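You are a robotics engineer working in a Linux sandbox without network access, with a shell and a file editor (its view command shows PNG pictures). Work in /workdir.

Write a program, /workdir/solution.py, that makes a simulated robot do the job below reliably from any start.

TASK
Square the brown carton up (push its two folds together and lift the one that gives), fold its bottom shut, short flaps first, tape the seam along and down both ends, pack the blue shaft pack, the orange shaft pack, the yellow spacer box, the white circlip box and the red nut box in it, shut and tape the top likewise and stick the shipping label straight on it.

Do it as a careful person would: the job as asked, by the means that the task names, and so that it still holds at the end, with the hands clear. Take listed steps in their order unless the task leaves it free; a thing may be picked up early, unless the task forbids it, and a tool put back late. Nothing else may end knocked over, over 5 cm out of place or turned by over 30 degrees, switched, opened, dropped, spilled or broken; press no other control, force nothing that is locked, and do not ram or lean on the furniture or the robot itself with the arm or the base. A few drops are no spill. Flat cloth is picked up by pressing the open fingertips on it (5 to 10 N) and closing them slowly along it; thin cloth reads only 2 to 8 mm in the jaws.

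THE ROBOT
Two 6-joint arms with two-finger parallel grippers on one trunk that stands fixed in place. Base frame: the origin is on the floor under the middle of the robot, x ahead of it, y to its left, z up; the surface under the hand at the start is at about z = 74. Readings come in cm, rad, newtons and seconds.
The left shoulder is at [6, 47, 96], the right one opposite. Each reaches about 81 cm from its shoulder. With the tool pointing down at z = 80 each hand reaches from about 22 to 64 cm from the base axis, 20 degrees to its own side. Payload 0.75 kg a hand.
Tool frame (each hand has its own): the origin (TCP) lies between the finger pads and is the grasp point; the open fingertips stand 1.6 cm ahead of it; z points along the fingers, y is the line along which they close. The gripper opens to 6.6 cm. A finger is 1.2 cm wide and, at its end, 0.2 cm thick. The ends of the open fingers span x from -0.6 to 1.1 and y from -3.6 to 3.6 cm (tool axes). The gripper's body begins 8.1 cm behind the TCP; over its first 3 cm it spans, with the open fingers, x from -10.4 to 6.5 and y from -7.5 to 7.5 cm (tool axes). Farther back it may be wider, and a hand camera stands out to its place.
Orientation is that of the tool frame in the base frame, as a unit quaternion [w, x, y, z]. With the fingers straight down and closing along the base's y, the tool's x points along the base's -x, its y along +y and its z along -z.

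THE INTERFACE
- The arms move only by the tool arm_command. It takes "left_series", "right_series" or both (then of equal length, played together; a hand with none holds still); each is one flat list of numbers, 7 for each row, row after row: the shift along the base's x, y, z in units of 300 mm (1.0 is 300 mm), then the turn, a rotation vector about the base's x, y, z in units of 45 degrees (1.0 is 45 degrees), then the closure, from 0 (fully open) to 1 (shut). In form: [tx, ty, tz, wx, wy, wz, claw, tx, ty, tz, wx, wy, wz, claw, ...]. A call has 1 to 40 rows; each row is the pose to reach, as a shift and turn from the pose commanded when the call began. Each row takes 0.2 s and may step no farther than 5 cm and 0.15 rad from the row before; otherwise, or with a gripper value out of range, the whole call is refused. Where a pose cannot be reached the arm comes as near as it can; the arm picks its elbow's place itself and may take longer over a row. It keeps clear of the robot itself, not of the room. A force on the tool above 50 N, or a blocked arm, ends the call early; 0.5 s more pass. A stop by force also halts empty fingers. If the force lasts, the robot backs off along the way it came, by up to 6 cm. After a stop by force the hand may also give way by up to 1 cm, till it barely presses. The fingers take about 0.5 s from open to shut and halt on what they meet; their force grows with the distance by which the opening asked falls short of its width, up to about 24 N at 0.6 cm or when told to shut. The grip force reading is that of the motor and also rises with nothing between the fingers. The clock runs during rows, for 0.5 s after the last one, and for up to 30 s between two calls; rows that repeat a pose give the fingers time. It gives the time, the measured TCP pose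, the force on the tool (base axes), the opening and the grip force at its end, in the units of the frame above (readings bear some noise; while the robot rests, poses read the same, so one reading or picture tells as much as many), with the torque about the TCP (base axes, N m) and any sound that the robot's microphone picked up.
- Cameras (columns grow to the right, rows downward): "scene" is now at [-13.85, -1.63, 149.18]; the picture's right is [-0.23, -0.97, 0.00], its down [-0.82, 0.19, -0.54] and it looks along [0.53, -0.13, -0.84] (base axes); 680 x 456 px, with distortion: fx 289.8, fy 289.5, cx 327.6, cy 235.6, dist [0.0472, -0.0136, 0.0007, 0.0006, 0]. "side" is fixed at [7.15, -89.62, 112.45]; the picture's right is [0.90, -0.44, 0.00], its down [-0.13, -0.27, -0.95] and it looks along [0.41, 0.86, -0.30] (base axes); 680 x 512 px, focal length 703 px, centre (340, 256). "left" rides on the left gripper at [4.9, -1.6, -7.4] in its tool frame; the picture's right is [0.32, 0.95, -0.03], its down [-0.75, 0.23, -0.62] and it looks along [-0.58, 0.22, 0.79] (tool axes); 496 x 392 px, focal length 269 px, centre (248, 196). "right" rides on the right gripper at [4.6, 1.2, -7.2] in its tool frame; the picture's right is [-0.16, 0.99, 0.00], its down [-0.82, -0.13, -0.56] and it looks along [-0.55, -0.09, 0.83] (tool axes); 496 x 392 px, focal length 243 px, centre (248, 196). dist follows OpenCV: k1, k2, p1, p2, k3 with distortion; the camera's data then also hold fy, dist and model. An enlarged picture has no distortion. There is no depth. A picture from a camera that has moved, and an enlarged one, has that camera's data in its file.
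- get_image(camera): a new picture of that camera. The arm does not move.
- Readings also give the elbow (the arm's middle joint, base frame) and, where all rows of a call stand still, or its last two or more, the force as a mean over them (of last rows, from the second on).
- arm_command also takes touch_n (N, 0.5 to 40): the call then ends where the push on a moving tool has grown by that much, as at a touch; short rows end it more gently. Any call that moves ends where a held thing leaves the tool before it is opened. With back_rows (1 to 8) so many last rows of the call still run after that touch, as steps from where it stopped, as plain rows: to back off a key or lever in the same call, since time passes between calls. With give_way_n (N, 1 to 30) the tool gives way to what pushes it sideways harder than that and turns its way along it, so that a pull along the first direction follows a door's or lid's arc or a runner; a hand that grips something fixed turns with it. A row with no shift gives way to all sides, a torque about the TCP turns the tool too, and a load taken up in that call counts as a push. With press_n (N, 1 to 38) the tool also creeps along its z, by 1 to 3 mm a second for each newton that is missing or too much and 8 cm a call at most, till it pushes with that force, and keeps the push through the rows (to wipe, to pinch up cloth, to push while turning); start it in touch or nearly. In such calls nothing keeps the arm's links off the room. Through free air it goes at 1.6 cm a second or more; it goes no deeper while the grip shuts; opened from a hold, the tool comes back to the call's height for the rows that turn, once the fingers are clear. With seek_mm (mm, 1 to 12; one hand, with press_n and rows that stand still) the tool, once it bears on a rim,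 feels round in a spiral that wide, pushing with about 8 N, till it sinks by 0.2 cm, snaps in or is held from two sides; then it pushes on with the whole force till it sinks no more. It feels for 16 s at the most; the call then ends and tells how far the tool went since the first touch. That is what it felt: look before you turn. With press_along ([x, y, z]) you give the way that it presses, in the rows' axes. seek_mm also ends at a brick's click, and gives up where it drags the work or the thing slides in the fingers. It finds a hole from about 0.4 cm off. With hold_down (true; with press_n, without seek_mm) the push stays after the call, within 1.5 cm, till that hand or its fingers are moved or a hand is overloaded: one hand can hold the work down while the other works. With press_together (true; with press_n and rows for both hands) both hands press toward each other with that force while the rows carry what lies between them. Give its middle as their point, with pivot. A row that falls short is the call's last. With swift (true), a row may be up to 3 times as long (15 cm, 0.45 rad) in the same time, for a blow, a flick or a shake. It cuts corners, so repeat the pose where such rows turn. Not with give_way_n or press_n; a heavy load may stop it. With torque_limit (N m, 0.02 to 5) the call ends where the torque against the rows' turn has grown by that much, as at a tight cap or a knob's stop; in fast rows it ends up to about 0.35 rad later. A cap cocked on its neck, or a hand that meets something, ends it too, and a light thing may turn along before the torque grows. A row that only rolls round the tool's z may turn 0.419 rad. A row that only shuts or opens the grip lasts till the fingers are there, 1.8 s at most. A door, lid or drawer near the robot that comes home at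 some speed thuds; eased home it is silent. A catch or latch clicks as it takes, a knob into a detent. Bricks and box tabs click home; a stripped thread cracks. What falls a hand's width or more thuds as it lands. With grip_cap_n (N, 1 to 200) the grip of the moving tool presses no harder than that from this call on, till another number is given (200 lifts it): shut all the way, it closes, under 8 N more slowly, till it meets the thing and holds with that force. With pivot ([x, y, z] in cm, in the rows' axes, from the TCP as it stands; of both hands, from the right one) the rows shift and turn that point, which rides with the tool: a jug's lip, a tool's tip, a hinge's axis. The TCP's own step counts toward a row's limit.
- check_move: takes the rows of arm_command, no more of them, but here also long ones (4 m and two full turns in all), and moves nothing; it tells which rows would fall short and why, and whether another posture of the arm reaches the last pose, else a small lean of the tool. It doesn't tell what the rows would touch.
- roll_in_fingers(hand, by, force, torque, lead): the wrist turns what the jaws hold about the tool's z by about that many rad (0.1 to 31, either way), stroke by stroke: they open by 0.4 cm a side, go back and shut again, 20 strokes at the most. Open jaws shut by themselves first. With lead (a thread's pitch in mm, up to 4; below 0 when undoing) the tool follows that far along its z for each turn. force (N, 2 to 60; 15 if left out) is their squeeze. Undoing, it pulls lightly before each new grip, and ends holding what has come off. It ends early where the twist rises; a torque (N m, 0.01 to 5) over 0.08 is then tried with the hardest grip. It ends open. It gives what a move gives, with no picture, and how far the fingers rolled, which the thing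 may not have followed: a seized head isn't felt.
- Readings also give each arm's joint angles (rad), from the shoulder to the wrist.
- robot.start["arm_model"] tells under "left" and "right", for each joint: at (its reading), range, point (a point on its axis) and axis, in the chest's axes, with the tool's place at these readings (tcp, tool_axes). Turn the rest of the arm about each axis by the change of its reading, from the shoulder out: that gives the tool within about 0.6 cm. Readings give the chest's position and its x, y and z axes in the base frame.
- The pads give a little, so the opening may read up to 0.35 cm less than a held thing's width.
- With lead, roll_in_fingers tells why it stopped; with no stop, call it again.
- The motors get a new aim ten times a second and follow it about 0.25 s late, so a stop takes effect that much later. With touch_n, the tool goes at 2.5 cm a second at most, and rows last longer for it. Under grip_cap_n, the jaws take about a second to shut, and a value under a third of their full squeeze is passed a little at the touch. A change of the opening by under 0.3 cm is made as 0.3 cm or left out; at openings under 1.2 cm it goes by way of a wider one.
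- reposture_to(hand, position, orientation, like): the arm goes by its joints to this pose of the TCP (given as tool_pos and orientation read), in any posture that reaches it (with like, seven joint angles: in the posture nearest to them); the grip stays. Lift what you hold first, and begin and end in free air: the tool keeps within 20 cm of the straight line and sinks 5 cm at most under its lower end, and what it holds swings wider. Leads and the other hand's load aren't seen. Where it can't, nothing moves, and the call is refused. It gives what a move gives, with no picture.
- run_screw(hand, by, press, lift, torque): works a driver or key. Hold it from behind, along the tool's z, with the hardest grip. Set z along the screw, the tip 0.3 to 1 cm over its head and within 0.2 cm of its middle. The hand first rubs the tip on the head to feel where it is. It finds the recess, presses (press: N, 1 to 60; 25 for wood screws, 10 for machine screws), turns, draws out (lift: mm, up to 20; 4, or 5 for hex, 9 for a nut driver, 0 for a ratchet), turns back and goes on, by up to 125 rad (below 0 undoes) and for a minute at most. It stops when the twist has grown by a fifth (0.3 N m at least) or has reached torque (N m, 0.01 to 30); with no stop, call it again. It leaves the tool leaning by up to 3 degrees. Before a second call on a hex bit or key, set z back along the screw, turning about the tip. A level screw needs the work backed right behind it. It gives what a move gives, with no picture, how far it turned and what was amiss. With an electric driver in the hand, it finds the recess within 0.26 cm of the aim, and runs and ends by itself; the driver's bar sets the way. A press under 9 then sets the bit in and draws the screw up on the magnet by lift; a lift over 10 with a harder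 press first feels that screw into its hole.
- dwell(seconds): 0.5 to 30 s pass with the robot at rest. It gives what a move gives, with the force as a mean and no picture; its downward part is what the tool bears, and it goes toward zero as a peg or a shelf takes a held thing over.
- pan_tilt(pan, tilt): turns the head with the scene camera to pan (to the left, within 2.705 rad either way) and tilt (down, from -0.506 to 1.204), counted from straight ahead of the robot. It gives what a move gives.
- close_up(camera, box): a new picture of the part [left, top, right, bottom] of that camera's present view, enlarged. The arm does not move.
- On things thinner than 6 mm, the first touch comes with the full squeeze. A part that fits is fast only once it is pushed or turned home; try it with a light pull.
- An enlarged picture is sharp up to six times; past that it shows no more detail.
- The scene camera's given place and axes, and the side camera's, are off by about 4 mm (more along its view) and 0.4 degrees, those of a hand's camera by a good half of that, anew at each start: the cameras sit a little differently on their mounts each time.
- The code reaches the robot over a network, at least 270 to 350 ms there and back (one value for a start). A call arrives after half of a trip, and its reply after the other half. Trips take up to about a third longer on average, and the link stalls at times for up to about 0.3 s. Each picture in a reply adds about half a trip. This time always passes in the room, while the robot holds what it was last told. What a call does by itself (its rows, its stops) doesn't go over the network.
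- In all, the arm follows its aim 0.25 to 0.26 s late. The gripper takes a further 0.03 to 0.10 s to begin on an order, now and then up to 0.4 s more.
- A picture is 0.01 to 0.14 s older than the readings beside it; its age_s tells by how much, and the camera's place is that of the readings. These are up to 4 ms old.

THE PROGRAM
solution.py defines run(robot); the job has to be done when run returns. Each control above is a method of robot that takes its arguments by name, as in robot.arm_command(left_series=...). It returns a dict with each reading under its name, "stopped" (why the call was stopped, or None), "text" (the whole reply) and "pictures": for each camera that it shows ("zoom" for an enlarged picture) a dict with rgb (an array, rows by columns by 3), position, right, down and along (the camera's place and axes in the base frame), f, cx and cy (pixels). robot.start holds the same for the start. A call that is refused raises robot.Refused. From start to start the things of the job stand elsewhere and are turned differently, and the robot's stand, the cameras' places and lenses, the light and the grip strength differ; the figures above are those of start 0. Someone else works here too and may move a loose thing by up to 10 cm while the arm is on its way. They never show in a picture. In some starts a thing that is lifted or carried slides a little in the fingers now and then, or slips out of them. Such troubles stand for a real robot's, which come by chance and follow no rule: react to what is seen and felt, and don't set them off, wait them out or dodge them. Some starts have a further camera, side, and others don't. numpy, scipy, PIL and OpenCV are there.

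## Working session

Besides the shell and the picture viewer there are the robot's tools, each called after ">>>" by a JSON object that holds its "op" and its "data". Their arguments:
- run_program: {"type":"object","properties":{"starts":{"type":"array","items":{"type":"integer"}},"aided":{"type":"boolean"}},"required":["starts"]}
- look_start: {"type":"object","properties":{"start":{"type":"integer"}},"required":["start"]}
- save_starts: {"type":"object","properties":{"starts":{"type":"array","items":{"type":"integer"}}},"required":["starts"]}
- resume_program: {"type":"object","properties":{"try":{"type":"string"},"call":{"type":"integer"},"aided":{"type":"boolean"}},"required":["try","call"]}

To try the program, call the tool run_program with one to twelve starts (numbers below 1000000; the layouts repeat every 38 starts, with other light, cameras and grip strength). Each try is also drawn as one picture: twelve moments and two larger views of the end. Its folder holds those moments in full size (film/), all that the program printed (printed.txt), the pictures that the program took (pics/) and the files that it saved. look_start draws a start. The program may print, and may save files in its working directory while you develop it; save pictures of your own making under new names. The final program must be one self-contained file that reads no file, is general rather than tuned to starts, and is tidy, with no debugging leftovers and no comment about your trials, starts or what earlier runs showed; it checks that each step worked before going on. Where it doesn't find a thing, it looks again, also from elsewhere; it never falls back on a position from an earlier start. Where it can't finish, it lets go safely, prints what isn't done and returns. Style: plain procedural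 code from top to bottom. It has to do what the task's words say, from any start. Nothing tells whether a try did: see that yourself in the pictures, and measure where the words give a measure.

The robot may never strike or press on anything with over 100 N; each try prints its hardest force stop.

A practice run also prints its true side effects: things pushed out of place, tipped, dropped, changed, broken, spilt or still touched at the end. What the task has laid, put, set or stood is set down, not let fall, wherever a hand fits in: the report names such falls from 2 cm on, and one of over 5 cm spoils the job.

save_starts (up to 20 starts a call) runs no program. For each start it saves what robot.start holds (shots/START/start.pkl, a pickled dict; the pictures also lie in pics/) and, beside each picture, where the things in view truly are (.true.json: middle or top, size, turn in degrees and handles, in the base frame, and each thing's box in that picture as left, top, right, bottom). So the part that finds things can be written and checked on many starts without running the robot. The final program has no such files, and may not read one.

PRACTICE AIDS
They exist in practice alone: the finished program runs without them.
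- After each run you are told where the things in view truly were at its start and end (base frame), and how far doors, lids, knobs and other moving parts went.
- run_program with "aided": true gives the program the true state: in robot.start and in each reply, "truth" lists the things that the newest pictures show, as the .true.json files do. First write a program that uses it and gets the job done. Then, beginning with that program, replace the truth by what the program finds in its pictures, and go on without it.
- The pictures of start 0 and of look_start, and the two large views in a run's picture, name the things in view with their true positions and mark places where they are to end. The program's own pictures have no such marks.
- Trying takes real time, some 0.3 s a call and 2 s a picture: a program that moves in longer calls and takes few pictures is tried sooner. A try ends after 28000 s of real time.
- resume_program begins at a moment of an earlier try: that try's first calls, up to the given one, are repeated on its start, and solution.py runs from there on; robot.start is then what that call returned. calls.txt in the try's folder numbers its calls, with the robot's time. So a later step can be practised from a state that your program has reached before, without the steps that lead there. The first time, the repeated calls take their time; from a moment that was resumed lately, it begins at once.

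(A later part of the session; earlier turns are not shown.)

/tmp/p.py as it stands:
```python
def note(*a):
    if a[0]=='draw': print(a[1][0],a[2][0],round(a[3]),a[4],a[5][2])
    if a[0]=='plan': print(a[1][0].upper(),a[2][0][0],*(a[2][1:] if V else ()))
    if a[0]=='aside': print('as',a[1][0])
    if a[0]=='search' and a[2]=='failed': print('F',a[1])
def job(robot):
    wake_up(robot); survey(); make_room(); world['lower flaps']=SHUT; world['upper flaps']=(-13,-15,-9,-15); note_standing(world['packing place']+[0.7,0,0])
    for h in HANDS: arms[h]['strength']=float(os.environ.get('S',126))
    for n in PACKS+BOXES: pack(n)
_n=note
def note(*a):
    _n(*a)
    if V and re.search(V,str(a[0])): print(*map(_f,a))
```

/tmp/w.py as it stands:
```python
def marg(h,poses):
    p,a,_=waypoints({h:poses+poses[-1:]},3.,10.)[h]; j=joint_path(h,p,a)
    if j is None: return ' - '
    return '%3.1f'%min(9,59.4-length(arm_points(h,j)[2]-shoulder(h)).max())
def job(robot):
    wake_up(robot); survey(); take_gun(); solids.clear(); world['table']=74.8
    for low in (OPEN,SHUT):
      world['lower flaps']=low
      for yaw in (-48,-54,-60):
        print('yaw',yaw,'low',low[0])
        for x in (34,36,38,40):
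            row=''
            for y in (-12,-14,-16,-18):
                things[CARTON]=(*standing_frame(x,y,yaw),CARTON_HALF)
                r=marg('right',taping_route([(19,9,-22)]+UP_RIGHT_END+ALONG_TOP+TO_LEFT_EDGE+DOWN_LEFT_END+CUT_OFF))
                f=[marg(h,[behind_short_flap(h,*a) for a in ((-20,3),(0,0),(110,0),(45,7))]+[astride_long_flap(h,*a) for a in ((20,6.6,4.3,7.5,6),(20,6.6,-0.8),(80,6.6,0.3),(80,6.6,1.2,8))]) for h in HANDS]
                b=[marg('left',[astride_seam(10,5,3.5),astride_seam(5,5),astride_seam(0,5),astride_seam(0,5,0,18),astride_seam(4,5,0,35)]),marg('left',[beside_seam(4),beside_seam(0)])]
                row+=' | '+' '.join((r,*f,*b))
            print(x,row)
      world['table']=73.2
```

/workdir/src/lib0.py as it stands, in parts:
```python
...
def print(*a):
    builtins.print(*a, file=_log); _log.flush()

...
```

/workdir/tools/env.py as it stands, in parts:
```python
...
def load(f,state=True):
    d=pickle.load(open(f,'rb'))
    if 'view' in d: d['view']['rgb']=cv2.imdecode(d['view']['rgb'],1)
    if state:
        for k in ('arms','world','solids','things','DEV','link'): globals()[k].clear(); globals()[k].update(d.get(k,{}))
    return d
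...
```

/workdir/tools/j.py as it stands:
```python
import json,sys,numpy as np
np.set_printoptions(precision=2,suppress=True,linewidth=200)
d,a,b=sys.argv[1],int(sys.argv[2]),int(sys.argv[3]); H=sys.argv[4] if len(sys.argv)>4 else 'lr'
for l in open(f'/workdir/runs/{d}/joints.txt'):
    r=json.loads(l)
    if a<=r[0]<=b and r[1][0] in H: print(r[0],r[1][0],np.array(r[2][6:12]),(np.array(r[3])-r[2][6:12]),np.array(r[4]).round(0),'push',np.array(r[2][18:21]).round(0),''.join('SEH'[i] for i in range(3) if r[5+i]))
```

```bash
cd /workdir && sed -n '/^7[12][0-9] \|^730 /p' runs/097_start15/log.txt | cut -c1-230; python3 tools/j.py 097_start15 722 731; echo; sed -n '/^47[0-9] \|^48[0-9] /p' runs/097_start15/log.txt | cut -c1-230;  python3 tools/j.py 097_start15 474 482 l
```

```text
710 on 0.33 true [0.51 0.12 6.14] model [ 0.22 -0.07  6.15] sent [ 0.07 -0.    6.48] w 2.19 carton [ 0.02 16.41  0.07] 7 snap
711 ! (heard: rip, rip, rip, rip)
712 on 0.06 true [-7.55  0.16  6.07] model [-7.69  0.12  6.15] sent [-8.   -0.    6.21] w 2.19 carton [ 0.02 16.41  0.07] 11 snap
713 ! (heard: rip, rip)
714 rolled true [-12.53   0.01   6.09] model [-12.95   0.08   5.98] sent [-13.3   -0.     6.15] w 2.17 carton [ 0.02 16.41  0.07] 13 snap
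716 in hand red tape gun [-0.06 -0.12  0.38 -0.99  0.48  0.62] 1.00 0.45 (off [-0.03 -0.07  0.2 ])
717 seen true [-15.43  -0.42   4.59] model [-15.87  -0.46   4.27] sent [-15.75  -0.28   4.68] w 2.17 carton [ 0.02 16.41  0.07] 13 snap
719 ! (heard: rip)
720 on 0.06 true [-14.76  -0.01   3.5 ] model [-14.7    0.     3.82] sent [-14.76  -0.     4.33] w 2.21 carton [ 0.02 16.41  0.07] 14 snap
721 ! (heard: rip)
722 on 0.28 true [-14.81   0.1    1.42] model [-14.7   -0.14   1.62] sent [-14.98  -0.     1.87] w 2.23 carton [ 0.02 16.41  0.07] 15 snap
723 ! (heard: rip, snap, rip)
724 rolled true [-14.87   0.17  -0.72] model [-14.52  -0.14  -0.26] sent [-14.7   0.   -0. ] w 2.25 carton [ 0.02 16.41  0.07] 17 snapsnap
725 ! (heard: snap)
727 in hand red tape gun [-0.2  -0.06  0.    0.64  0.84 -1.12] 0.99 0.20 (off [-0.21 -0.05  0.27])
728 seen true [-20.33   0.02   0.51] model [-20.17  -0.2    0.65] sent [-20.  -0.   1.] w 2.23 carton [ 0.02 16.41  0.07] 17 snapsnapsnap
729 ! (stopped in row 4 (right hand): the force on the tool passed its limit at 50 N (the readings are from after the stop); the commanded pose is now the measured one)
730 TROUBLE stopped in row 4 (right hand): the force on the tool passed its limit at 50 N (the readings are from after the stop); the commanded pose is now the measured one (seal:1951 run_tape:1899 move:480 follow:370 go_on_after:
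730 CKPT trouble t 1630.20 cpu 111.72
730 CRASH Trouble stopped in row 4 (right hand): the force on the tool passed its limit at 50 N (the readings are from after the stop); the commanded pose is now the measured one (job:2615 run:2508 dev_trouble:2602 run:2504 seal:1
730 CKPT end t 1630.20 cpu 111.72
723 r [ 1.59  1.06  0.69 -1.23  1.65  0.53] [-0.    0.01 -0.    0.    0.   -0.01] [ -1. -19.  -3.] push [ 4. -5.  0.] EH
725 r [ 1.47  0.63  1.18 -1.    1.33  0.76] [-0.01  0.01  0.    0.    0.   -0.01] [-1. 21. -6.] push [ 4. -5.  0.] EH
726 l [ 0.71  0.89  1.18  1.28  0.7  -0.97] [-0.   -0.    0.01  0.02 -0.    0.04] [-8.  5. 22.] push [ -0.   0. -22.] E
726 r [ 1.53  0.77  0.9  -0.98  1.46  0.68] [ 0.    0.01 -0.01  0.    0.01 -0.  ] [ -1. -12.  -5.] push [0. 0. 0.] EH
729 r [ 1.47  0.57  0.95 -0.87  1.43  0.61] [ 0.03  0.16  0.   -0.03 -0.    0.05] [-0.  3. -1.] push [0. 0. 0.] SEH
730 l [ 0.71  0.89  1.18  1.28  0.7  -0.97] [-0.    0.    0.    0.01  0.    0.02] [-5.  5. 21.] push [  0.   0. -22.] 

470 spotted red nut box left 0.97 0.75 [38.02 37.18 76.65] 120.00 err [-0.09 -0.22 -0.07] -0.00
472 spotted red nut box left 1.00 0.91 [37.93 37.34 76.65] 119.70 err [-0.18 -0.06 -0.07] -0.30
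472 NEAR red nut box True [0.18 0.   0.  ]
474 grip red nut box l p [37.9  37.04 75.74] dp [-0.13 -0.14 -0.11] dR [-0.2 -0.1 -0.1] F [ 0.4 -0.1  2.7] w 4.68
475 trial l p [37.99 36.99 77.93] dp [-0.04 -0.19  0.08] dR [-0.3  0.1 -0.4] F [-1.5 -0.1 -8.5] w 4.68
475 strength 65.80 126.00
476 lifted l p [38.2  36.9  80.95] dp [ 0.17 -0.28  0.1 ] dR [-0.3 -0.  -0.4] F [-0.5  0.3 -8.7] w 4.68
479 ! (stopped in row 7 (left hand): the force on the tool passed its limit at 50 N (the readings are from after the stop); the commanded pose is now the measured one)
480 TROUBLE stopped in row 7 (left hand): the force on the tool passed its limit at 50 N (the readings are from after the stop); the commanded pose is now the measured one (pack:2312 draw_nearer:2198 cleared_drawing_plan:2190 clea
480 CKPT trouble t 1094.40 cpu 94.70
474 l [0.29 0.36 2.17 0.   0.63 2.41] [ 0.    0.    0.    0.   -0.01 -0.  ] [ 0. -0.  3.] push [0. 0. 0.] E
475 l [0.29 0.3  2.16 0.   0.69 2.42] [ 0.   -0.   -0.    0.01  0.   -0.01] [-2. -0. -8.] push [0. 0. 0.] EH
476 l [0.29 0.22 2.15 0.   0.78 2.42] [ 0.    0.   -0.01  0.01  0.   -0.01] [-0.  0. -9.] push [0. 0. 0.] EH
477 l [0.53 0.12 2.31 0.01 0.72 2.13] [-0.   -0.    0.    0.01  0.   -0.01] [2. 0. 4.] push [0. 0. 0.] EH
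478 l [0.53 0.18 2.32 0.01 0.65 2.13] [-0.   -0.01 -0.    0.01  0.   -0.01] [ 0. -0. 12.] push [0. 0. 0.] EH
479 l [0.53 0.28 2.33 0.01 0.54 2.12] [ 0.   -0.09 -0.01  0.01  0.04 -0.01] [0. 1. 8.] push [0. 0. 0.] SEH
482 l [0.53 0.19 2.33 0.03 0.58 2.12] [-0.  0.  0.  0.  0. -0.] [-0.  0.  4.] push [0. 0. 0.] H
```

```bash
cd /workdir && cat prog/e_calibrate.py; cat prog/f_square.py
```

```text
# ------------------------------------------------------------------ calibration

FINGER_END = np.array([[0.09 + 0.47 * i, 3.37 + 0.09 * j, 0] for i in (-1, 1) for j in (-1, 1)])
FINGER_SHAPE = np.vstack([FINGER_END, [[-0.9, 3.3, -3], [0.5, 3.3, -3], [-1.55, 4.8, -3], [1.2, 4.8, -3]]])
ARM_SPREAD = np.r_[np.radians([0.8, 0.35, 0.35, 2.5, 2, 2]), 0.55, 0.3, 0.12, np.radians([0.25, 0.25])]
CAMERA_SPREAD = np.r_[0.35, 0.35, 0.45, np.radians([0.35, 0.35, 0.35])]


def showing_postures(hand, overview, count):
    """Postures that show the fingertips to the scene camera against something light, and that tell most about the arm."""
    chance, n = np.random.default_rng(count), 4000
    tips = chance.uniform([24, -22, 9], [60, 60, 28], (n, 3)) * [1, SIDE[hand], 1] + world["table"] * Z
    sight = unit(tips - overview["place"])
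    z = unit(chance.normal(size=(n, 3)) - 0.7 * Z)
    y = unit(np.cross(z, 0.5 * chance.normal(size=(n, 3)) - sight))
    options = postures_for(hand, tips, np.stack([np.cross(y, z), y, z], -1))
    joints = options[np.arange(n), np.abs(options[..., 3]).argmin(1)]
    light = cv2.erode(cv2.blur(overview["rgb"].max(2), (3, 3)), np.ones((15, 15), np.uint8))
    pixels = project(overview, tips + 3.3 * np.array([y, -y]))[0].astype(np.float32)
    backdrop = cv2.remap(light, pixels, None, cv2.INTER_NEAREST).min(0)
    middles, radii = arm_balls(hand, joints, FULL_OPENING)
    body = (middles - tips[:, None])[:, 2 * len(FINGER_BALLS):]
    aside = length(body - np.minimum(body @ sight[..., None], 0) * sight[:, None]) - radii[2 * len(FINGER_BALLS):]
    usable = ((joint_margin(joints) > 0.2) & (np.abs((z * sight).sum(1)) < 0.6) & (np.abs((y * sight).sum(1)) < 0.55)
              & (z[:, 2] < 0.1) & (backdrop > 0.8 * np.percentile(backdrop, 70)) & (aside.min(1) > 4.5))
    usable[usable] = clearance(hand, joints[usable], FULL_OPENING) > 5
    joints, across = joints[usable], np.eye(3) - sight[usable, :, None] * sight[usable, None]

    def as_seen(calibration):
        points, axes = arm_points(hand, joints, calibration)[:2]
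        return (across @ (points[..., None] + axes[..., 1:2] * [3.3, -3.3])).reshape(len(joints), 6)

    rates = np.stack([as_seen(change) - as_seen(AS_BUILT) for change in np.diag(ARM_SPREAD)], -1) / 0.07
    lessons, known, chosen = np.swapaxes(rates, 1, 2) @ rates, np.eye(len(ARM_SPREAD)), []
    for _ in range(count):
        gains = np.linalg.slogdet(known + lessons)[1]
        gains[chosen] = 0
        chosen.append(gains.argmax())
        known += lessons[chosen[-1]]
    return list(joints[chosen])


def fingertip_sights(hand):
    """Pictures the fingers open and shut. Gives planes through the camera that touch the open fingertips: (joints, finger, normal)."""
    views = {arms[hand]["opening"] > 3: look_closely(pose_sent(hand)[0], 7)}
    set_jaws(0 if True in views else FULL_OPENING, [hand])
    views[arms[hand]["opening"] > 3] = look_closely(pose_sent(hand)[0], 7)
    view = views[True]
    change = colour_logs(view).max(2) - colour_logs(views[False]).max(2)
    dark = cv2.medianBlur(np.uint8(change - np.median(change) < -0.22), 3) > 0
    tip, axes = arm_points(hand, view["joints"][hand])[:2]
    scale, centre = pixels_per_cm(view, tip), project(view, tip)[0]
    reach = int(6 * scale)
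    window = dict(view, rgb=np.zeros((2 * reach + 1,) * 2), centre=view["centre"] - centre + reach)
    fingers = silhouette(window, [tip + FINGER_SHAPE * [1, finger, 1] @ axes.T for finger in (-1, 1)]).astype(np.float32)
    ring = cv2.dilate(fingers, np.ones((int(1.4 * scale),) * 2, np.uint8)) - fingers
    grid = np.moveaxis(np.indices(dark.shape)[::-1], 0, -1)
    match = cv2.filter2D(dark.astype(np.float32), -1, fingers / fingers.sum() - ring / ring.sum()) * (length(grid - centre) < 4 * scale)
    dev_view("tips" + hand, view, dark=np.packbits(dark), match=match.max())  # dev
    if match.max() < 0.45:
        return []
    sights = []
    for finger in (-1, 1):
        end, root = project(view, tip + np.array([[0, 3.3 * finger, 0], [0, 3.45 * finger, -1]]) @ axes.T)[0]
        around = length(grid - (end + grid.reshape(-1, 2)[match.argmax()] - centre)) < 1.2 * scale
        patches = cv2.connectedComponents(np.uint8(dark & around))[1]
        pixels = grid[(patches > 0) & (np.bincount(patches.ravel())[patches] > 30)]
        for angle in (-45, 45) if len(pixels) else ():
            normal = turn(Z, angle)[:2, :2] @ unit(end - root)
            farthest = ((pixels - view["centre"]) @ normal).max() + 0.5
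            sights.append((view["joints"][hand], finger, unit(np.append(normal * view["focal"], -farthest))))
    return sights


def fit_calibration(overview, sights):
    """Sets the calibration of the arms and the scene camera from the sights; gives for each hand how many of them it explains."""
    spread = np.r_[ARM_SPREAD, ARM_SPREAD, CAMERA_SPREAD]
    columns = {hand: [np.array(column) for column in zip(*sights[hand])] for hand in HANDS if sights[hand]}

    def misses(steps):
        arms["left"]["calibration"], arms["right"]["calibration"], world["camera"] = np.split(steps * spread, [11, 22])
        place, camera_axes = camera_pose(overview)
        found = {}
        for hand, (joints, fingers, normals) in columns.items():
            tips, axes = arm_points(hand, joints)[:2]
            corners = tips[:, None] + (FINGER_END * (X + Z + fingers[:, None, None] * Y)) @ np.swapaxes(axes, 1, 2)
            found[hand] = ((corners - place) @ camera_axes * normals[:, None]).sum(-1).max(1)
        return found

    def misfit(steps, tolerance):
        off = np.concatenate([[], *misses(steps).values()]) / tolerance
        return np.r_[2 * np.sign(off) * np.sqrt(np.log1p(off ** 2)), steps]

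    steps = np.zeros(len(spread))
    for tolerance in (0.5, 0.12):
        steps = least_squares(misfit, steps, args=(tolerance,)).x
    left_over = misses(steps)
    note("calibration", {h: (len(e), np.median(np.abs(e)) * 10, int((np.abs(e) > 0.15).sum())) for h, e in left_over.items()}, steps.round(1))  # dev
    return {hand: (np.abs(left_over.get(hand, [])) < 0.15).sum() for hand in HANDS}


def calibrate():
    """Finds where the fingertips truly are for given joint readings, as the scene camera sees them."""
    overview = look("scene")
    sights, explained = {hand: [] for hand in HANDS}, dict.fromkeys(HANDS, 0)
    for count in (12, 6, 7):
        for hand in (hand for hand in HANDS if explained[hand] < 38):
            postures = showing_postures(hand, overview, count)
            while postures:
                postures.sort(key=lambda joints: -np.abs(joints - arms[hand]["joints"]).max())
                travel_to_posture(hand, postures.pop(), arms[hand]["opening"])
                sights[hand] += fingertip_sights(hand)
            park(hand)
        explained = fit_calibration(overview, sights)
        if min(explained.values()) >= 38:
            return
    raise Trouble("the scene camera does not make out the fingertips")


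def feel_table():
    """Finds the table's height by a light touch on the flat carton, beside its left fold."""
    middle, axes, half = find(CARTON)

    def route(slant, across):
        spot = middle + axes @ [-19.5, across, 0.7]
        return [(spot + up * Z, tool(lean((spot - shoulder("left")) * FLAT, slant), x=-Z), 0) for up in (6, 0, -2)]

    def wrist_bent(option):
        return abs(postures_for("left", *(part[None] for part in route(*option)[1][:2]))[0, 0, 4]) > 0.25

    poses = route(*roomiest("left", filter(wrist_bent, itertools.product((40, 30, 50, 20), (0, -4, -9))), route, (CARTON, "table")))
    spot, fingers, _ = poses[1]
    travel("left", poses)
    move(left=[(spot + 1.5 * Z, fingers, 0)])
    for depth in (0.6, 1.1, 1.6, 2.1):
        move(step=0.5, hold=1, left=[(spot - depth * Z, fingers, 0)])
        height = pose_now("left")[0][2]
        show("touch", ["left"])  # dev
        if height > spot[2] - depth + 0.55:
            world.update({"table": height - 1.06 + 0.6 * fingers[2, 0], "table felt": True})
            note("table", world["table"], "by size", middle[2] - half[2])  # dev
            move(left=[(spot + 8 * Z, fingers, 0)])
            park("left")
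            return
    raise Trouble("the carton is not felt where it is seen")


def find_table():
    """Finds the green mat, and with it the table's edges and two places for the carton that both hands reach."""
    def shape(numbers):
        return [corners_of(np.array([*numbers[:2], world["table"] + MAT]), turn(Z, numbers[2]), [24, 15, 0])]

    middle, axes, _ = things[CARTON]
    guesses = [np.add([*middle[:2], yaw_of(axes[:, 0])], shift) for shift in itertools.product((-4, 0, 4), range(-6, 7, 3), range(-20, 21, 5))]
    view = look_closely(corners_of(*things[CARTON]), 10)
    hidden = hidden_part(view, as_parts([block for name in things for block in solids[name]]))
    (x, y, yaw), agreement, _ = best_fit(view, "green", hidden, shape, guesses, [3, 3, 10])
    dev_view("mat", view, parts=shape([x, y, yaw])); note("mat", x, y, yaw, agreement, _)  # dev
    if agreement < 0.5:
        raise Trouble("the mat is not to be found")
    note_table(np.array([x, y, world["table"]]), turn(Z, yaw))


def note_table(mat_middle, axes):
    """The table's top goes on for 30 cm to the left of the mat, and for 3 cm in front of it."""
    world["mat"] = (mat_middle, axes, np.array([24.0, 15.0, 99.0]))
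    world["table top"] = (mat_middle + 17 * axes[:, 1], axes, np.array([54.0, 35.0, 99.0]))
    front = mat_middle - 18 * axes[:, 1]
    edge = front[0] - (front[1] + 4) * axes[0, 0] / axes[1, 0]
    ahead = max(np.clip(edge - 23, -2, 0), edge - 30)
    world["packing place"] = np.array([35 + ahead, min(0.6 * ahead, max(mat_middle[1] + 19, -4)), -90])
    packs = np.vstack([outline_of(things[name]) for name in PACKS])
    steady = min(edge + 11.5, 42.0)   # nearer than this, the left hand's push would tip the carton over the mat's edge
    places = [np.array([x, np.interp(x, [39, 43], [-17, -15]), -52.5]) for x in np.maximum(np.linspace(37.5, 35, 6), steady)]
    world["taping place"] = max(places, key=lambda place: min(gap_to(packs, [(*standing_frame(*place), CARTON_HALF + 20 * Z)]).min(), 1.8))


def survey():
    """Finds all things roughly, calibrates clear of them, and then finds them exactly."""
    solids["back of the table"] = [([102, 0, 90], np.eye(3), [25, 100, 25])]
    names = (CARTON, LABEL, GUN, *PACKS, *sorted(BOXES, key=lambda name: "white" in name))
    views = look_around()
    for name in names:
        if not searched_out(name, views):
            find(name)
    calibrate()
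    feel_table()
    for name in names:
        find(name)
    find_table()
# ------------------------------------------------------------------ squaring the carton

END, FLANK = HALF_LENGTH + BOARD / 2, HALF_WIDTH + BOARD / 2   # from the carton's middle to its walls
CARTON_HALF = np.array([HALF_LENGTH + BOARD, HALF_WIDTH + BOARD, HINGE_HEIGHTS[0] + BOARD / 2])
AT_WORK = (CARTON, *HANDS)                                     # what hands that work on the carton may come near
PAST_UPRIGHT = 101.0                                           # from this corner angle on, a push from above leans the carton over
ROOMY_FOLD = np.array([41.0, 8.0, 0.0])                        # with its left fold here, the flat carton suits both arms


def fit_carton(blocks, guesses, spread, least=0.57):
    """Fits blocks(numbers) to a new picture of the carton, and searches for it if need be. The numbers begin with x, y and yaw."""
    def shape(numbers):
        return as_parts(blocks(numbers))

    def fitted(border, groups):
        view = look_closely(np.vstack([part for group in groups for part in shape(group[0])]), border)
        fit = max((best_fit(view, "brown", hidden_part(view), shape, group, spread, 0.35) for group in groups), key=lambda fit: fit[1] * fit[2])
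        dev_view("carton", view, parts=shape(fit[0]), guesses=guesses); note("carton fit", *fit); angles()  # dev
        return fit[0], fit[1] * (fit[2] > 0.3)

    numbers, agreement = fitted(5, [[guess] for guess in guesses])
    if agreement < 0.7:
        steps = (0, 3.5, -3.5, 7, -7, 10.5, -10.5)
        shifts = np.pad(list(itertools.product(steps, steps, (0, 15, -15))), ((0, 0), (0, len(spread) - 3)))
        numbers, agreement = fitted(5, [[fitted(15, [guess + shifts for guess in guesses])[0]], [numbers]])
    if agreement < least:
        raise Trouble("the carton is not as expected")
    solids[CARTON] = blocks(numbers)
    return numbers


def lying_frame(x, y, yaw, corner_angle, tilt=0.0):
    """Middle and axes of the carton while it lies on a long wall with its left fold at x, y."""
    axes = turn(Z, yaw) @ turn(Y, -tilt) @ turn(X, 90)
    return [x, y, world["table"] + MAT + BOARD] + axes @ (HALF_LENGTH * X + HALF_WIDTH * heading(corner_angle)), axes


def see_lying(fold, u, likely_angles, tilts=(0,)):
    """Gives the lying carton's left fold, its u and the angle at that fold."""
    x, y, yaw, angle, _ = fit_carton(lambda n: carton_blocks(*lying_frame(*n), OPEN, OPEN, n[3]),
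                                     [np.array([*fold[:2], yaw_of(u), angle, tilt]) for tilt in tilts for angle in likely_angles],
                                     [2, 2, 8, 15, 0.3 + max(tilts)])
    things[CARTON], world["corner angle"] = (*lying_frame(x, y, yaw, angle), CARTON_HALF), angle
    return np.array([x, y, fold[2]]), heading(yaw), angle


def behind_left_fold(fold, u, up, slant, swivel):
    """The pose in which the left fingertips stand on the mat as a stop for the left fold."""
    toward = turn(Z, swivel) @ u
    return fold - 0.7 * u + (up - 0.5) * Z, tool(lean(toward, slant), x=-Z), 0


def leaving_left_fold(fold, u):
    return [behind_left_fold(fold - way * u, u, up, PAST_UPRIGHT - 44, 0) for way, up in ((2, 1.3), (3.5, 3), (6, 9))]


def right_fold(fold, u, angle):
    c, s = cos_sin(angle)
    return fold + 2 * (HALF_LENGTH + HALF_WIDTH * c) * u + 2 * HALF_WIDTH * s * Z


def against_right_fold(fold, u, angle, up, slant):
    """The pose in which both right fingertips push on the right fold."""
    rise = cos_sin(angle)[1]
    return right_fold(fold, u, angle) + (0.1 + 0.5 * rise) * u + (up - 0.5 * rise) * Z, tool(lean(-u, slant), x=u), 3.3


def astride_right_fold(fold, u, angle, up=0.0, swivel=50.0):
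    """The pose with one right fingertip on the upper wall and the other behind the right wall."""
    fingers = turn(Z, -swivel) @ turn(u, -18) @ tool(lean(-u, 33), x=u)
    behind = right_fold(fold, u, angle) + np.interp(angle, [78, 90, 135], [0.4, 0.7, 2.4]) * u + (up - 1.5) * Z
    return behind + FULL_OPENING / 2 * fingers[:, 1], fingers, FULL_OPENING


def raising_routes(fold, u, angle, slide, left_slant, swivel, right_slant):
    """{hand: poses} that open the carton to just past upright. Meanwhile it slides to the right, so that the left hand has room to lean back."""
    routes = {hand: [] for hand in HANDS}
    for t in np.linspace(0, 1, 14):
        rising, share = angle + t * (PAST_UPRIGHT - angle), min(1.5 * t, 1)
        place, up = fold + share * slide * u, np.interp(t, [0, 0.15, 1], [0, 0.7, 1.3])
        routes["left"].append(behind_left_fold(place - 0.4 * t * u, u, up, max(left_slant, rising - 44), (1 - share) * swivel))
        routes["right"].append(against_right_fold(place, u, rising, -0.15, right_slant) if rising < 54 else
                               astride_right_fold(place, u, rising, np.interp(rising, [80, 95], [0.7, 0]), np.interp(rising, [58, 78], [0, 50])))
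    return routes


def squaring_plan(fold, u, angle):
    """The least room that the hands will have, and (slide, left slant, left swivel, right slant)."""
    turns = sorted(itertools.product((20, 16, 25, 30, 36), (0, 20, -20, 40)), key=lambda pair: abs(pair[0] - 20) + abs(pair[1]) / 2)
    ignore = (*AT_WORK, "table")
    left_room, turned = most_room("left", [(max(slant, angle - 44), swivel) for slant, swivel in turns], lambda *turned: [
        behind_left_fold(fold + way * u, u, up, *turned) for way, up in ((-2, 6), (-1, 0), (1, 0))], ignore)
    right_room, (slant,) = most_room("right", [(33,), (29,), (38,), (25,)], lambda slant: [
        against_right_fold(fold + 1.5 * u, u, angle, up, slant) for up in (6, 0)], ignore)
    swept = np.array([fold + way * u + up * Z + side * np.cross(Z, u) for side in range(-13, 14, 2)
                      for way, up in [(-out, out) for out in range(12)] + [(way, 0) for way in range(16, 29, 2)]])
    rooms = {}
    for slide in range(0, 13, 2):
        routes, place = raising_routes(fold, u, angle, slide, *turned, slant), fold + slide * u
        routes["left"] += leaving_left_fold(place, u)
        routes["right"] += [astride_right_fold(place, u, *row) for row in ((135,), (84, 5))]
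        rooms[slide] = min(gap_to(swept + slide * u, all_but(CARTON)).min(), *(room_along(hand, routes[hand][3:], ignore) for hand in HANDS))
        if rooms[slide] > 1.5:
            break
    slide = max(rooms, key=rooms.get)
    note("roomiest", left_room, turned, right_room, slant, rooms[slide], slide)  # dev
    return min(left_room, right_room, rooms[slide]), (slide, *turned, slant)


def dragging_route(hand, places, slant, way, side, roll):
    """Poses that set a hand's pads on the flat carton, take it through the places (left fold, axes) and leave it."""
    fold, axes = places[0]
    away = unit((fold + axes @ [way, side, 0] - shoulder(hand)) * FLAT) @ axes
    fingers = tool(lean(away, slant), x=-away) @ turn(Z, roll)
    return [in_frame(place, [way, side, up], fingers, 4.0) for place, up in [(places[0], 7), *((place, 0.6) for place in places), (places[-1], 7)]]


def drag_to_roomier_place(fold, u, angle, room):
    """Slides the carton under the pads of both hands to where it is easier to open. Tells whether there was such a place."""
    rim = np.array([[way, side, 0] for way in np.linspace(0, 43, 23) for side in np.linspace(-13, 13, 14)])
    needed = min(gap_to(fold + rim @ turn(Z, yaw_of(u)).T, all_but(CARTON)).min() - 0.2, 1.0)
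    for share, shift in itertools.product((0.3, 0.5, 0.7, 1.0), (0 * X, -3 * X, 3 * X, -5 * Y, 5 * Y)):
        places = [(fold + t * (share * (ROOMY_FOLD - fold) * FLAT + shift), turn(Z, yaw_of(u) - t * share * (90 + yaw_of(u))))
                  for t in np.linspace(0, 1, 7)]
        if (min(gap_to(place + rim @ axes.T, all_but(CARTON)).min() for place, axes in places) >= needed
                and squaring_plan(places[-1][0], places[-1][1][:, 0], angle)[0] > max(room + 0.5, 0.3)):
            break
    else:
        return False
    spots = {"left": itertools.product((17, 22, 30), (3,), (-5, -10, 0, 5), (0, 40, -40)),
             "right": itertools.product((17,), (26, 21, 33), (0, 5, 9), (0, 40, -40))}
    routes = {hand: dragging_route(hand, places, *roomiest(hand, spots[hand], functools.partial(dragging_route, hand, places), (*AT_WORK, "table")))
              for hand in HANDS}
    for hand in HANDS:
        travel(hand, routes[hand])
    if length(see_lying(fold, u, [angle])[0] - fold) < 1:
        along(routes, 1, 2, step=0.8)
        exert(left=-6 * Z, right=-6 * Z)
        along(routes, 2, -1, step=1, swing=3)
        exert(left=0 * Z, right=0 * Z)
        along(routes, -1, None)
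        things[CARTON] = (*lying_frame(*places[-1][0][:2], yaw_of(places[-1][1][:, 0]), angle), CARTON_HALF)
    return True


def take_folds(fold, u, angle, plan, height, force):
    """Brings the hands to the folds. Of a flat carton, they push these together and lift the right one.

    Gives the corner angle that the carton has then, or None if it has been moved or did not give.
    It gives only if the right fingertips push close to the crease; height is how far above it they aim.
    """
    first = {hand: poses[0] for hand, poses in raising_routes(fold, u, angle, *plan).items()}

    def at(hand, back, up=0.0):
        return first[hand][0] - SIDE[hand] * back * u + (up + height * (hand == "right")) * Z, *first[hand][1:]

    def lifted(more):
        return {"left": [first["left"]], "right": [against_right_fold(fold, u, angle + more, height - 0.15, plan[-1])]}

    for hand, poses in raising_routes(fold, u, angle, *plan).items():
        travel(hand, [at(hand, 1.3, 6)] + poses)
    with_both(at, [(1.3, 2)])
    if length(see_lying(fold, u, [angle])[0] - fold) < 0.6:
        move(step=0.6, left=[at("left", back) for back in (0.5, 0, 0)], right=[at("right", back) for back in (1.4, 0.9, -0.1)])
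        if angle > 12:
            return angle
        note("touch", height, pose_now("left")[0][2] - fold[2], pose_now("right")[0][2] - fold[2] - 0.56)  # dev
        exert(left=force * u, right=-force * u)
        note("push", force, pose_now("left")[0][2] - fold[2], pose_now("right")[0][2] - fold[2] - 0.56, [(pose_now(hand)[0] - pose_sent(hand)[0]) @ u * SIDE[hand] for hand in HANDS])  # dev
        if sum((pose_now(hand)[0] - pose_sent(hand)[0]) @ u * SIDE[hand] for hand in HANDS) < 1.8:
            move(step=0.5, **lifted(14))
            if see_lying(fold, u, angle + np.array([14, 0, 7, 22]), (0, 5))[2] > angle + 7:
                move(step=1, push={"left": 4 * u, "right": -4 * u}, **lifted(22))
                return angle + 22
        move(step=0.5, push=dict.fromkeys(HANDS, 0 * u), **lifted(3))
    with_both(at, [(1.3, 1), (1.3, 6)])
    return None


def raise_fold(fold, u, angle, plan):
    """Opens the carton between the hands until the right hand alone can hold it. Gives its left fold, u and corner angle."""
    routes = raising_routes(fold, u, angle, *plan)
    along(routes, 1, 9, step=1, push={"left": u, "right": -u})
    along(routes, 9, None, step=0.6, push={"right": -8 * Z - 2 * u})
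    show("forked")  # dev
    place = fold + plan[0] * u
    held = see_lying(place, u, (PAST_UPRIGHT, 70, 40), (0, 3))[2] > 93
    if not held:
        move(step=1, push={"right": 0 * Z}, right=[shifted("right", 6 * Z + u)])
    move(step=1, push={"left": 0 * u}, left=leaving_left_fold(place, u))
    park("left")
    return see_lying(place, u, (PAST_UPRIGHT, 115, 70, 40))


def lean_over(fold, u, angle, seconds):
    """The right hand, astride the right fold, leans the carton to the left as far as it goes until the creases have set."""
    move(step=0.8, push={"right": -4 * Z}, right=[astride_right_fold(fold, u, leaning) for leaning in np.linspace(angle + 4, 135, 8)])
    ask("dwell", seconds=seconds)
    look("scene"); angles("over"); show("over", ["right"])  # dev
    move(step=0.8, push={"right": 0 * Z}, right=[astride_right_fold(fold, u, leaning) for leaning in np.linspace(130, 90, 9)])
    move(step=1, right=[astride_right_fold(fold, u, 84, up) for up in (1, 5)])


def square_up():
    """Opens the flat carton, and folds it on past upright until it stays square."""
    tries = list(zip((0, -0.15, 0.15, -0.3, 0.3) * 2, [15] * 5 + [22] * 5))
    for _ in range(len(tries)):
        (middle, axes, _), angle = things[CARTON], world["corner angle"]
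        fold = (middle - (HALF_LENGTH + HALF_WIDTH * cos_sin(angle)[0]) * axes[:, 0]) * FLAT + (world["table"] + MAT + BOARD) * Z
        fold, u, angle = see_lying(fold, axes[:, 0], (angle, 90, 2, 22, 45, 70, 110))
        if angle > 86:
            return
        room, plan = squaring_plan(fold, u, angle)
        if room > 0.1 or angle > 30 or not drag_to_roomier_place(fold, u, angle, room):
            if room < -1:
                raise Trouble("the hands have no room at the carton's folds")
            height, force = tries.pop(0)
            opened = take_folds(fold, u, angle, plan, height - 0.5 * (12 < angle < 54), force)
            if opened:
                fold, u, held = raise_fold(fold, u, opened, plan)
                if held > 90:
                    lean_over(fold, u, held, 4 if angle < 65 else min(3 * (90 - angle), 30))
        free_hands()
    raise Trouble("the carton does not stay square")
```

```bash
cd /workdir && python3 tools/vw.py 097_start15 2 0.9 470 727 730 2>&1 | tail -3; ls runs/097_start15/view_04[78]* runs/097_start15/view_07[23]*; cat tools/vw.py
```

```text
runs/097_start15/view_0470_conf_redbox.pkl
runs/097_start15/view_0472_conf_redbox.pkl
runs/097_start15/view_0481_trouble.pkl
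runs/097_start15/view_0727_held.pkl
# vw.py run cols scale n n n ... : saved views with fitted outline
import sys; A=sys.argv[1:]
exec(open('/workdir/tools/env.py').read())
ims=[]
for n in A[3:]:
    r,n=(n.split(':') if ':' in n else (A[0],n))
    for f in sorted(glob.glob(f'runs/{r}/view_*{n}*')) if not n.isdigit() else glob.glob(f'runs/{r}/view_{int(n):04d}*')[:1]:
        d=load(f); im=d['view']['rgb'].copy()
        if 'parts' in d and not os.environ.get('RAW'): im=draw(d['view'],d['parts'])
        cv2.putText(im,f.split('start')[1].replace('/view_',' ')[:-4],(3,16),0,0.55,(255,255,0),2); ims.append(im)
mont(ims,int(A[1]),float(A[2]))
```

```bash
cd /workdir && python3 tools/vw.py 097_start15 2 1.0 481 727; sed -n '/^46[0-9] \|^48[0-9] \|^49[0-9] /p' runs/097_start15/log.txt | cut -c1-200 | grep -E 'aside|spotted|TROUB|!' ; cat tools/snaps.py | head -30
```

```text
465 spotted orange shaft pack scene 1.00 0.92 [ 69.55 -18.99  76.24] -71.60 err [-0.16 -0.09 -0.07] 0.40
466 spotted yellow spacer box scene 1.00 0.95 [37.4  23.56 76.57] -98.30 err [-0.01  0.06 -0.15] -0.30
467 spotted white circlip box scene 0.99 0.99 [38.4  37.64 76.37] -60.30 err [ 7.49  5.73 -0.35] 29.70
468 not spotted red nut box scene
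468 spotted red nut box scene 1.00 1.00 [38.02 37.41 76.65] 121.20 err [-0.1   0.01 -0.07] 1.20
468 aside red nut box left (0 0 0) [38.02 37.41 76.65] [31.   32.   76.65] 90.00
480 TROUBLE stopped in row 7 (left hand): the force on the tool passed its limit at 50 N (the readings are from after the stop); the commanded pose is now the measured one (pack:2312 draw_nearer:2198 
499 spotted orange shaft pack scene 1.00 0.92 [ 69.55 -18.98  76.24] -71.60 err [-0.16 -0.09 -0.07] 0.40
import sys; A=sys.argv[1:]
exec(open('/workdir/tools/env.py').read())
exec(open('/workdir/tools/fakes.py').read())
class Rb: s=0
ims=[]
for f in A:
    load('runs/'+f+'.pkl'); snap(); ims.append(np.load('/tmp/snap_0.npy'))
mont(ims,3,1)
```

View /workdir/v/a.png

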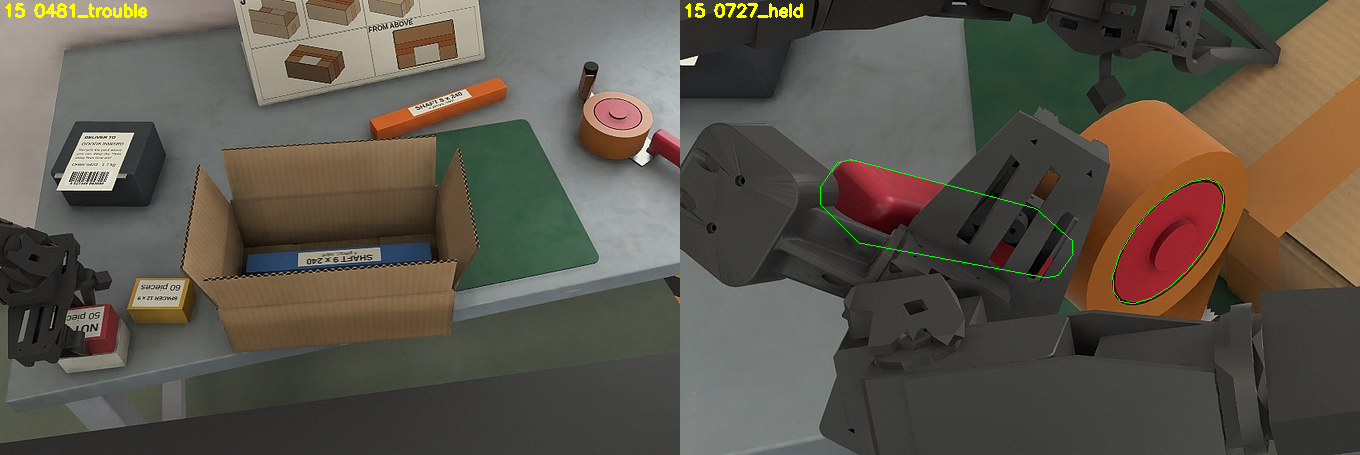

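```bash
cd /workdir && python3 - <<'E'
import json,glob,numpy as np
S={}
for f in glob.glob('shots/*/pics/*scene*.true.json'):
    for t in (lambda d: d if isinstance(d,list) else d.get('things',d))(json.load(open(f))):
        if 'size' in t: S.setdefault(t['name'],[]).append(t['size'])
for k,v in S.items(): v=np.array(v); print(k,len(v),v.min(0),v.max(0))
E
grep -h 'spotted .* box' runs/09[67]_*/log.txt | awk '{print $3}' | sort | uniq -c; cat tools/env.py | head -50; cat tools/w.py tools/p.py
```

```text
brown carton 36 [27.  10.1  0.4] [27.  10.1  0.4]
blue shaft pack 38 [24.6  3.   2.8] [24.6  3.   2.8]
brown carton inside 38 [25.8 14.8] [25.8 14.8]
orange shaft pack 38 [24.6  3.   2.8] [24.6  3.   2.8]
yellow spacer box 38 [6.9 4.6 3.5] [8.  5.4 4. ]
white circlip box 38 [6.9 4.6 3.5] [8.  5.4 4. ]
red nut box 38 [6.9 4.6 3.5] [8.  5.4 4. ]
shipping label 38 [ 7.6 11.4  0. ] [ 7.6 11.4  0. ]
label feeder 19 [12.  11.8  7.5] [12.  11.8  7.5]
    146 red
     37 spotted
    140 white
    135 yellow
# exec this: program namespace for offline work
import os,sys,glob
os.makedirs('/tmp/dry',exist_ok=True); os.chdir('/tmp/dry')
for _p in sorted(glob.glob('/workdir/prog/[a-z]_*.py'))+['/workdir/prog/dev.py']: exec(compile(open(_p).read(),_p,'exec'))
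os.chdir('/workdir'); STATE=''
def note(*a): print(*map(_f,a))
def dev_view(*a,**k): pass
def load(f,state=True):
    d=pickle.load(open(f,'rb'))
    if 'view' in d: d['view']['rgb']=cv2.imdecode(d['view']['rgb'],1)
    if state:
        for k in ('arms','world','solids','things','DEV','link'): globals()[k].clear(); globals()[k].update(d.get(k,{}))
    return d
def mont(ims,cols,scale=1,out='/workdir/v/a.png'):
    ims=[cv2.resize(i,None,fx=scale,fy=scale,interpolation=cv2.INTER_AREA if scale<1 else cv2.INTER_LINEAR) for i in ims]; h=max(i.shape[0] for i in ims); w=max(i.shape[1] for i in ims)
    M=np.zeros((h*((len(ims)-1)//cols+1),w*cols,3),np.uint8)
    for k,i in enumerate(ims): M[k//cols*h:k//cols*h+i.shape[0],k%cols*w:k%cols*w+i.shape[1]]=i if i.ndim==3 else i[...,None]
    cv2.imwrite(out,M[...,::-1])
def draw(view,parts,col=(0,255,0),im=None):
    im=view['rgb'].copy() if im is None else im
    cv2.drawContours(im,cv2.findContours(silhouette(view,parts),cv2.RETR_LIST,cv2.CHAIN_APPROX_NONE)[0],-1,col,1); return im
def note(*a):
    if a[0]=='roomiest':
        r=[x for x in a[1:] if isinstance(x,float)]
        if min(r)<float(os.environ.get('R',0)): print(DEV.get('stage','')[:12],*map(_f,a[1:]))
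    if V and re.search(V,str(a[0])): print(*map(_f,a))
def dev_steps(steps):
    for h in HANDS: arms[h]['strength']=float(os.environ.get('S',126))
    return [s for s in steps if not (os.environ.get('NP') and 'packing the' in s[0])]
def dev_trouble(t): raise t
job=run
# packing only, from st/N.pkl, with noise
exec(open('/workdir/tools/w.py').read())
rng=np.random.default_rng(int(os.environ.get('SEED',0))); last={}
_n=note
def note(*a):
    if a[0]=='draw': last.update(hand=a[2],grip=a[5]); print(a[1][0].upper(),a[2][0],'%+d'%a[3],a[4],*a[5][1:])
    elif a[0]=='search' and (a[1]>500 or a[2]=='failed'): print('s',*a[1:])
    elif a[0]=='aside': print('a')
    elif a[0]=='expected':
        n=last['name']; m,R,h=things[n]; away=R[:,1]*np.sign(R[:,1]@(m-shoulder(last['hand'])))
        note_place(n,(m+away*abs(last['grip'][2])**2/2500+rng.normal(0,0.2,3)*FLAT,turn(Z,rng.normal(0,1))@R,h))
    elif V: _n(*a)
def job(r):
    load(f'/workdir/st/{Rb.s}.pkl'); link['robot']=r; d=rng.normal(0,0.4,3)*FLAT+0.3*X
    if os.environ.get('SWAP'): a,b=(things[n] for n in PACKS); note_place(PACKS[0],b); note_place(PACKS[1],a)
    for h in HANDS: arms[h]['strength']=float(os.environ.get('S',126))
    for n in PACKS+(LABEL,GUN): m,R,h=things[n]; note_place(n,(m+d,R,h))
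    for n in PACKS+BOXES*(not os.environ.get('NB')): last['name']=n; pack(n)
```

```bash
cd /workdir && cat tools/dry3.py tools/fakes.py tools/dryall.sh
```

```text
# dry3.py exp.py starts... : ideal robot, vision replaced by expectation
import sys; A=sys.argv[1:]
exec(open('/workdir/tools/env.py').read())
sys.path.insert(0,'/workdir/tools'); from lay import truth
V=os.environ.get('V')
def note(*a):
    if V and re.search(V,str(a[0])): print('  ',*map(_f,a))
def show(*a): pass
def angles(*a): pass
def ckpt(n=''): DEV['stage']=n
class Rb:
    Refused=KeyError
    def rd(s): return dict(link['readings'],text='',stopped=None,clock=Rb.t,pictures=dict(Rb.start['pictures'],zoom=Rb.start['pictures']['scene']))
    def arm_command(s,**kw):
        for h in HANDS:
            if h+'_series' in kw:
                r=np.array(kw[h+'_series']).reshape(-1,7); r=np.vstack([np.zeros(7),r]); R=matrix_of(r[:,3:6]*np.pi/4)
                assert len(r)<=41 and length(np.diff(r[:,:3],axis=0)).max()*30<=5 and angle_between(R[1:],R[:-1]).max()<=0.15,'step'
        Rb.t+=0.2*len(r)+0.7
        return s.rd()
    def __getattr__(s,n): return lambda **kw:s.rd()
def dev_moved(h,row,stop,o): link['readings'][h+'_joint angles']=list(np.insert(row[6:12],2,0)); link['readings'][h+'_width']=max(row[21],0.25)
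def survey():
    T=truth(Rb.s); world['table']=T['yellow spacer box']['foot_top_z'][0] if 'yellow spacer box' in T else 74; world['table felt']=True
    solids["back of the table"] = [([102, 0, 90], np.eye(3), [25, 100, 25])]; look('scene')
    for n in HALF_SIZES:
        t=T.get(n.replace('white ship','ship'))
        if not t: continue
        c=np.array(t['centre'])+(8*heading(t['yaw']) if n==CARTON else 0); yaw=t['yaw']+90*(n==LABEL)
        if n!=GUN and heading(yaw)@(X if n==LABEL else -Y)<0: yaw+=180
        note_place(n,as_block(n,[*c[:2],yaw,t['size'][0]/7.44 if n in BOXES else 1,0]))
    note_place(GUN,as_block(GUN,[*json.load(open('/workdir/tools/guns.json'))[str(Rb.s)],1,0])); m=json.load(open('/workdir/tools/mats.json'))[str(Rb.s)]; note_table(np.array([*m[:2],world['table']]),turn(Z,m[2]))
    try: feel_table()
    except Trouble as e:
        if 'not felt' not in str(e): raise
        move(left=[shifted('left',10*Z)]); park('left')
def find(n): return things[n]
def fit_carton(blocks,guesses,spread,least=0):
    if len(guesses)==7 and guesses[0][3]>95: guesses=guesses[1:]
    solids[CARTON]=blocks(guesses[0]); return guesses[0]
if os.path.exists('/workdir/tools/fakes.py'): exec(open('/workdir/tools/fakes.py').read())
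exec(open(A[0]).read())
for s in (range(38) if A[1]=='all' else map(int,A[1:])):
    Rb.s=s; Rb.t=0; Rb.start=pickle.load(open(f'/workdir/shots/{s}/start.pkl','rb')); DEV['n']=0; DEV.pop('left',0); t0=time.time()
    try: job(Rb()); print(s,'ok',round(Rb.t),DEV['n'],round(time.time()-t0,1))
    except Trouble as e: snap(); print(s,'TROUBLE',e,[f'{f.name}:{f.lineno}' for f in traceback.extract_tb(e.__traceback__)][1:])
def explain(hand,poses,ignore=AT_WORK):
    points,axes,op=waypoints({hand:poses+poses[-1:]},3.0,10.0)[hand]; o=postures_for(hand,points,axes); m=joint_margin(o)
    for k in range(len(o)): print(hand,points[k],o[k,0],o[k,1,3:],m[k],clearance(hand,o[k,:1],op.max(),ignore))
if os.environ.get('X'):
    _mr=most_room
    def most_room(hand,options,route,ignore=(),enough=1.5):
        options=list(options); r=_mr(hand,options,route,ignore,enough)
        if r[0]<0: print(r); explain(hand,route(*r[1]),ignore); sys.exit()
        return r
def spotted(n,*a):
    note_place(n,things[n]); return True
def dev_gun(*a): pass
def gripped(*a): return True
def heard(s): return 9
def see_in_hand(h): pass
def dev_inside(h): pass
def worst(hand,poses,ignore=AT_WORK):
    p,a,op=waypoints({hand:poses+poses[-1:]},3.0,10.0)[hand]; j=joint_path(hand,p,a)
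    if j is None:
        o=postures_for(hand,p,a); m=joint_margin(o).max(1); k=m.argmin(); return 'unreach %d/%d'%(k,len(m)),o[k,0].round(2),round(m[k],2)
    c=clearance(hand,j,op.max(),ignore); k=c.argmin(); P,r=arm_balls(hand,j[k:k+1],op.max()); P=P[0]
    g={n:gap_to(P,b)-r for n,b in solids.items() if n not in ignore}; g['plat']=np.hypot(np.maximum(P[:,0]-18,0),np.maximum(P[:,2]-83.5,0))-1.2-r
    if 'table' not in ignore: g['table']=P[:,2]-world['table']-r
    n=min(g,key=lambda n:g[n].min()); return '%.1f at %d/%d'%(c[k],k,len(c)),n,int(g[n].argmin()),round(float(g[n].min()),1)
def dev_label(t): pass

def snap(extra=()):
    k=4; im=np.full((290,400,3),255,np.uint8)
    def px(p): return np.int32(np.c_[(55-p[:,1])*k,(86-p[:,0])*k])
    def poly(b,c,t=-1):
        h=cv2.convexHull(px(corners_of(*b))); cv2.fillConvexPoly(im,h,c) if t<0 else cv2.polylines(im,[h],True,c,1)
    col={'blue':(0,80,255),'orange':(255,140,0),'yellow':(220,200,0),'white':(150,150,150),'red':(230,0,0),'brown':(200,160,110)}
    poly(world['table top'],(232,232,240)); poly(world['mat'],(200,230,200))
    for n in things:
        for b in solids.get(n,[]): poly(b,(40,40,40) if n==LABEL else col[n.split()[0]],1 if b[2][2]<0.1 else -1)
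    for P in ('packing place','taping place'): poly((*standing_frame(*world[P]),CARTON_HALF),(0,150,0),1)
    for b in extra: poly(b,(255,0,255),1)
    for h in HANDS: cv2.circle(im,px(shoulder(h)[None])[0].tolist(),int(58*k),(170,170,255),1)
    cv2.putText(im,str(Rb.s),(3,285),0,0.6,(0,0,0),2); cv2.rectangle(im,(0,0),(399,289),(0,0,0),1); np.save(f'/tmp/snap_{Rb.s}.npy',im)
confirmed=spotted
def tape_shows(v,spots): return np.full(len(spots),world['upper flaps'][2]>72)
def see_label_in_hand(r): return (0,0)
def label_lies_straight(): return True
def dev_near(*a): pass
#!/bin/bash
# dryall.sh exp.py [starts]: two processes; output sorted in /tmp/all.txt
cd /workdir; E=$1; shift; S=${@:-$(seq 0 37)}; export OMP_NUM_THREADS=1 OPENBLAS_NUM_THREADS=1; rm -f /tmp/dry_*.txt
echo $S | tr ' ' '\n' | xargs -P2 -I{} sh -c "timeout ${T:-200} python3 -u tools/dry3.py $E {} > /tmp/dry_{}.txt 2>&1"
for s in $S; do echo "[$s] $(sed 's/ shaft pack//; s/ spacer box\| circlip box\| nut box//; s/.run:[0-9]*., //g; s/.dev_trouble:[0-9]*., //; s/^ *//' /tmp/dry_$s.txt | tr '\n' ';')"; done > /tmp/all.txt
```

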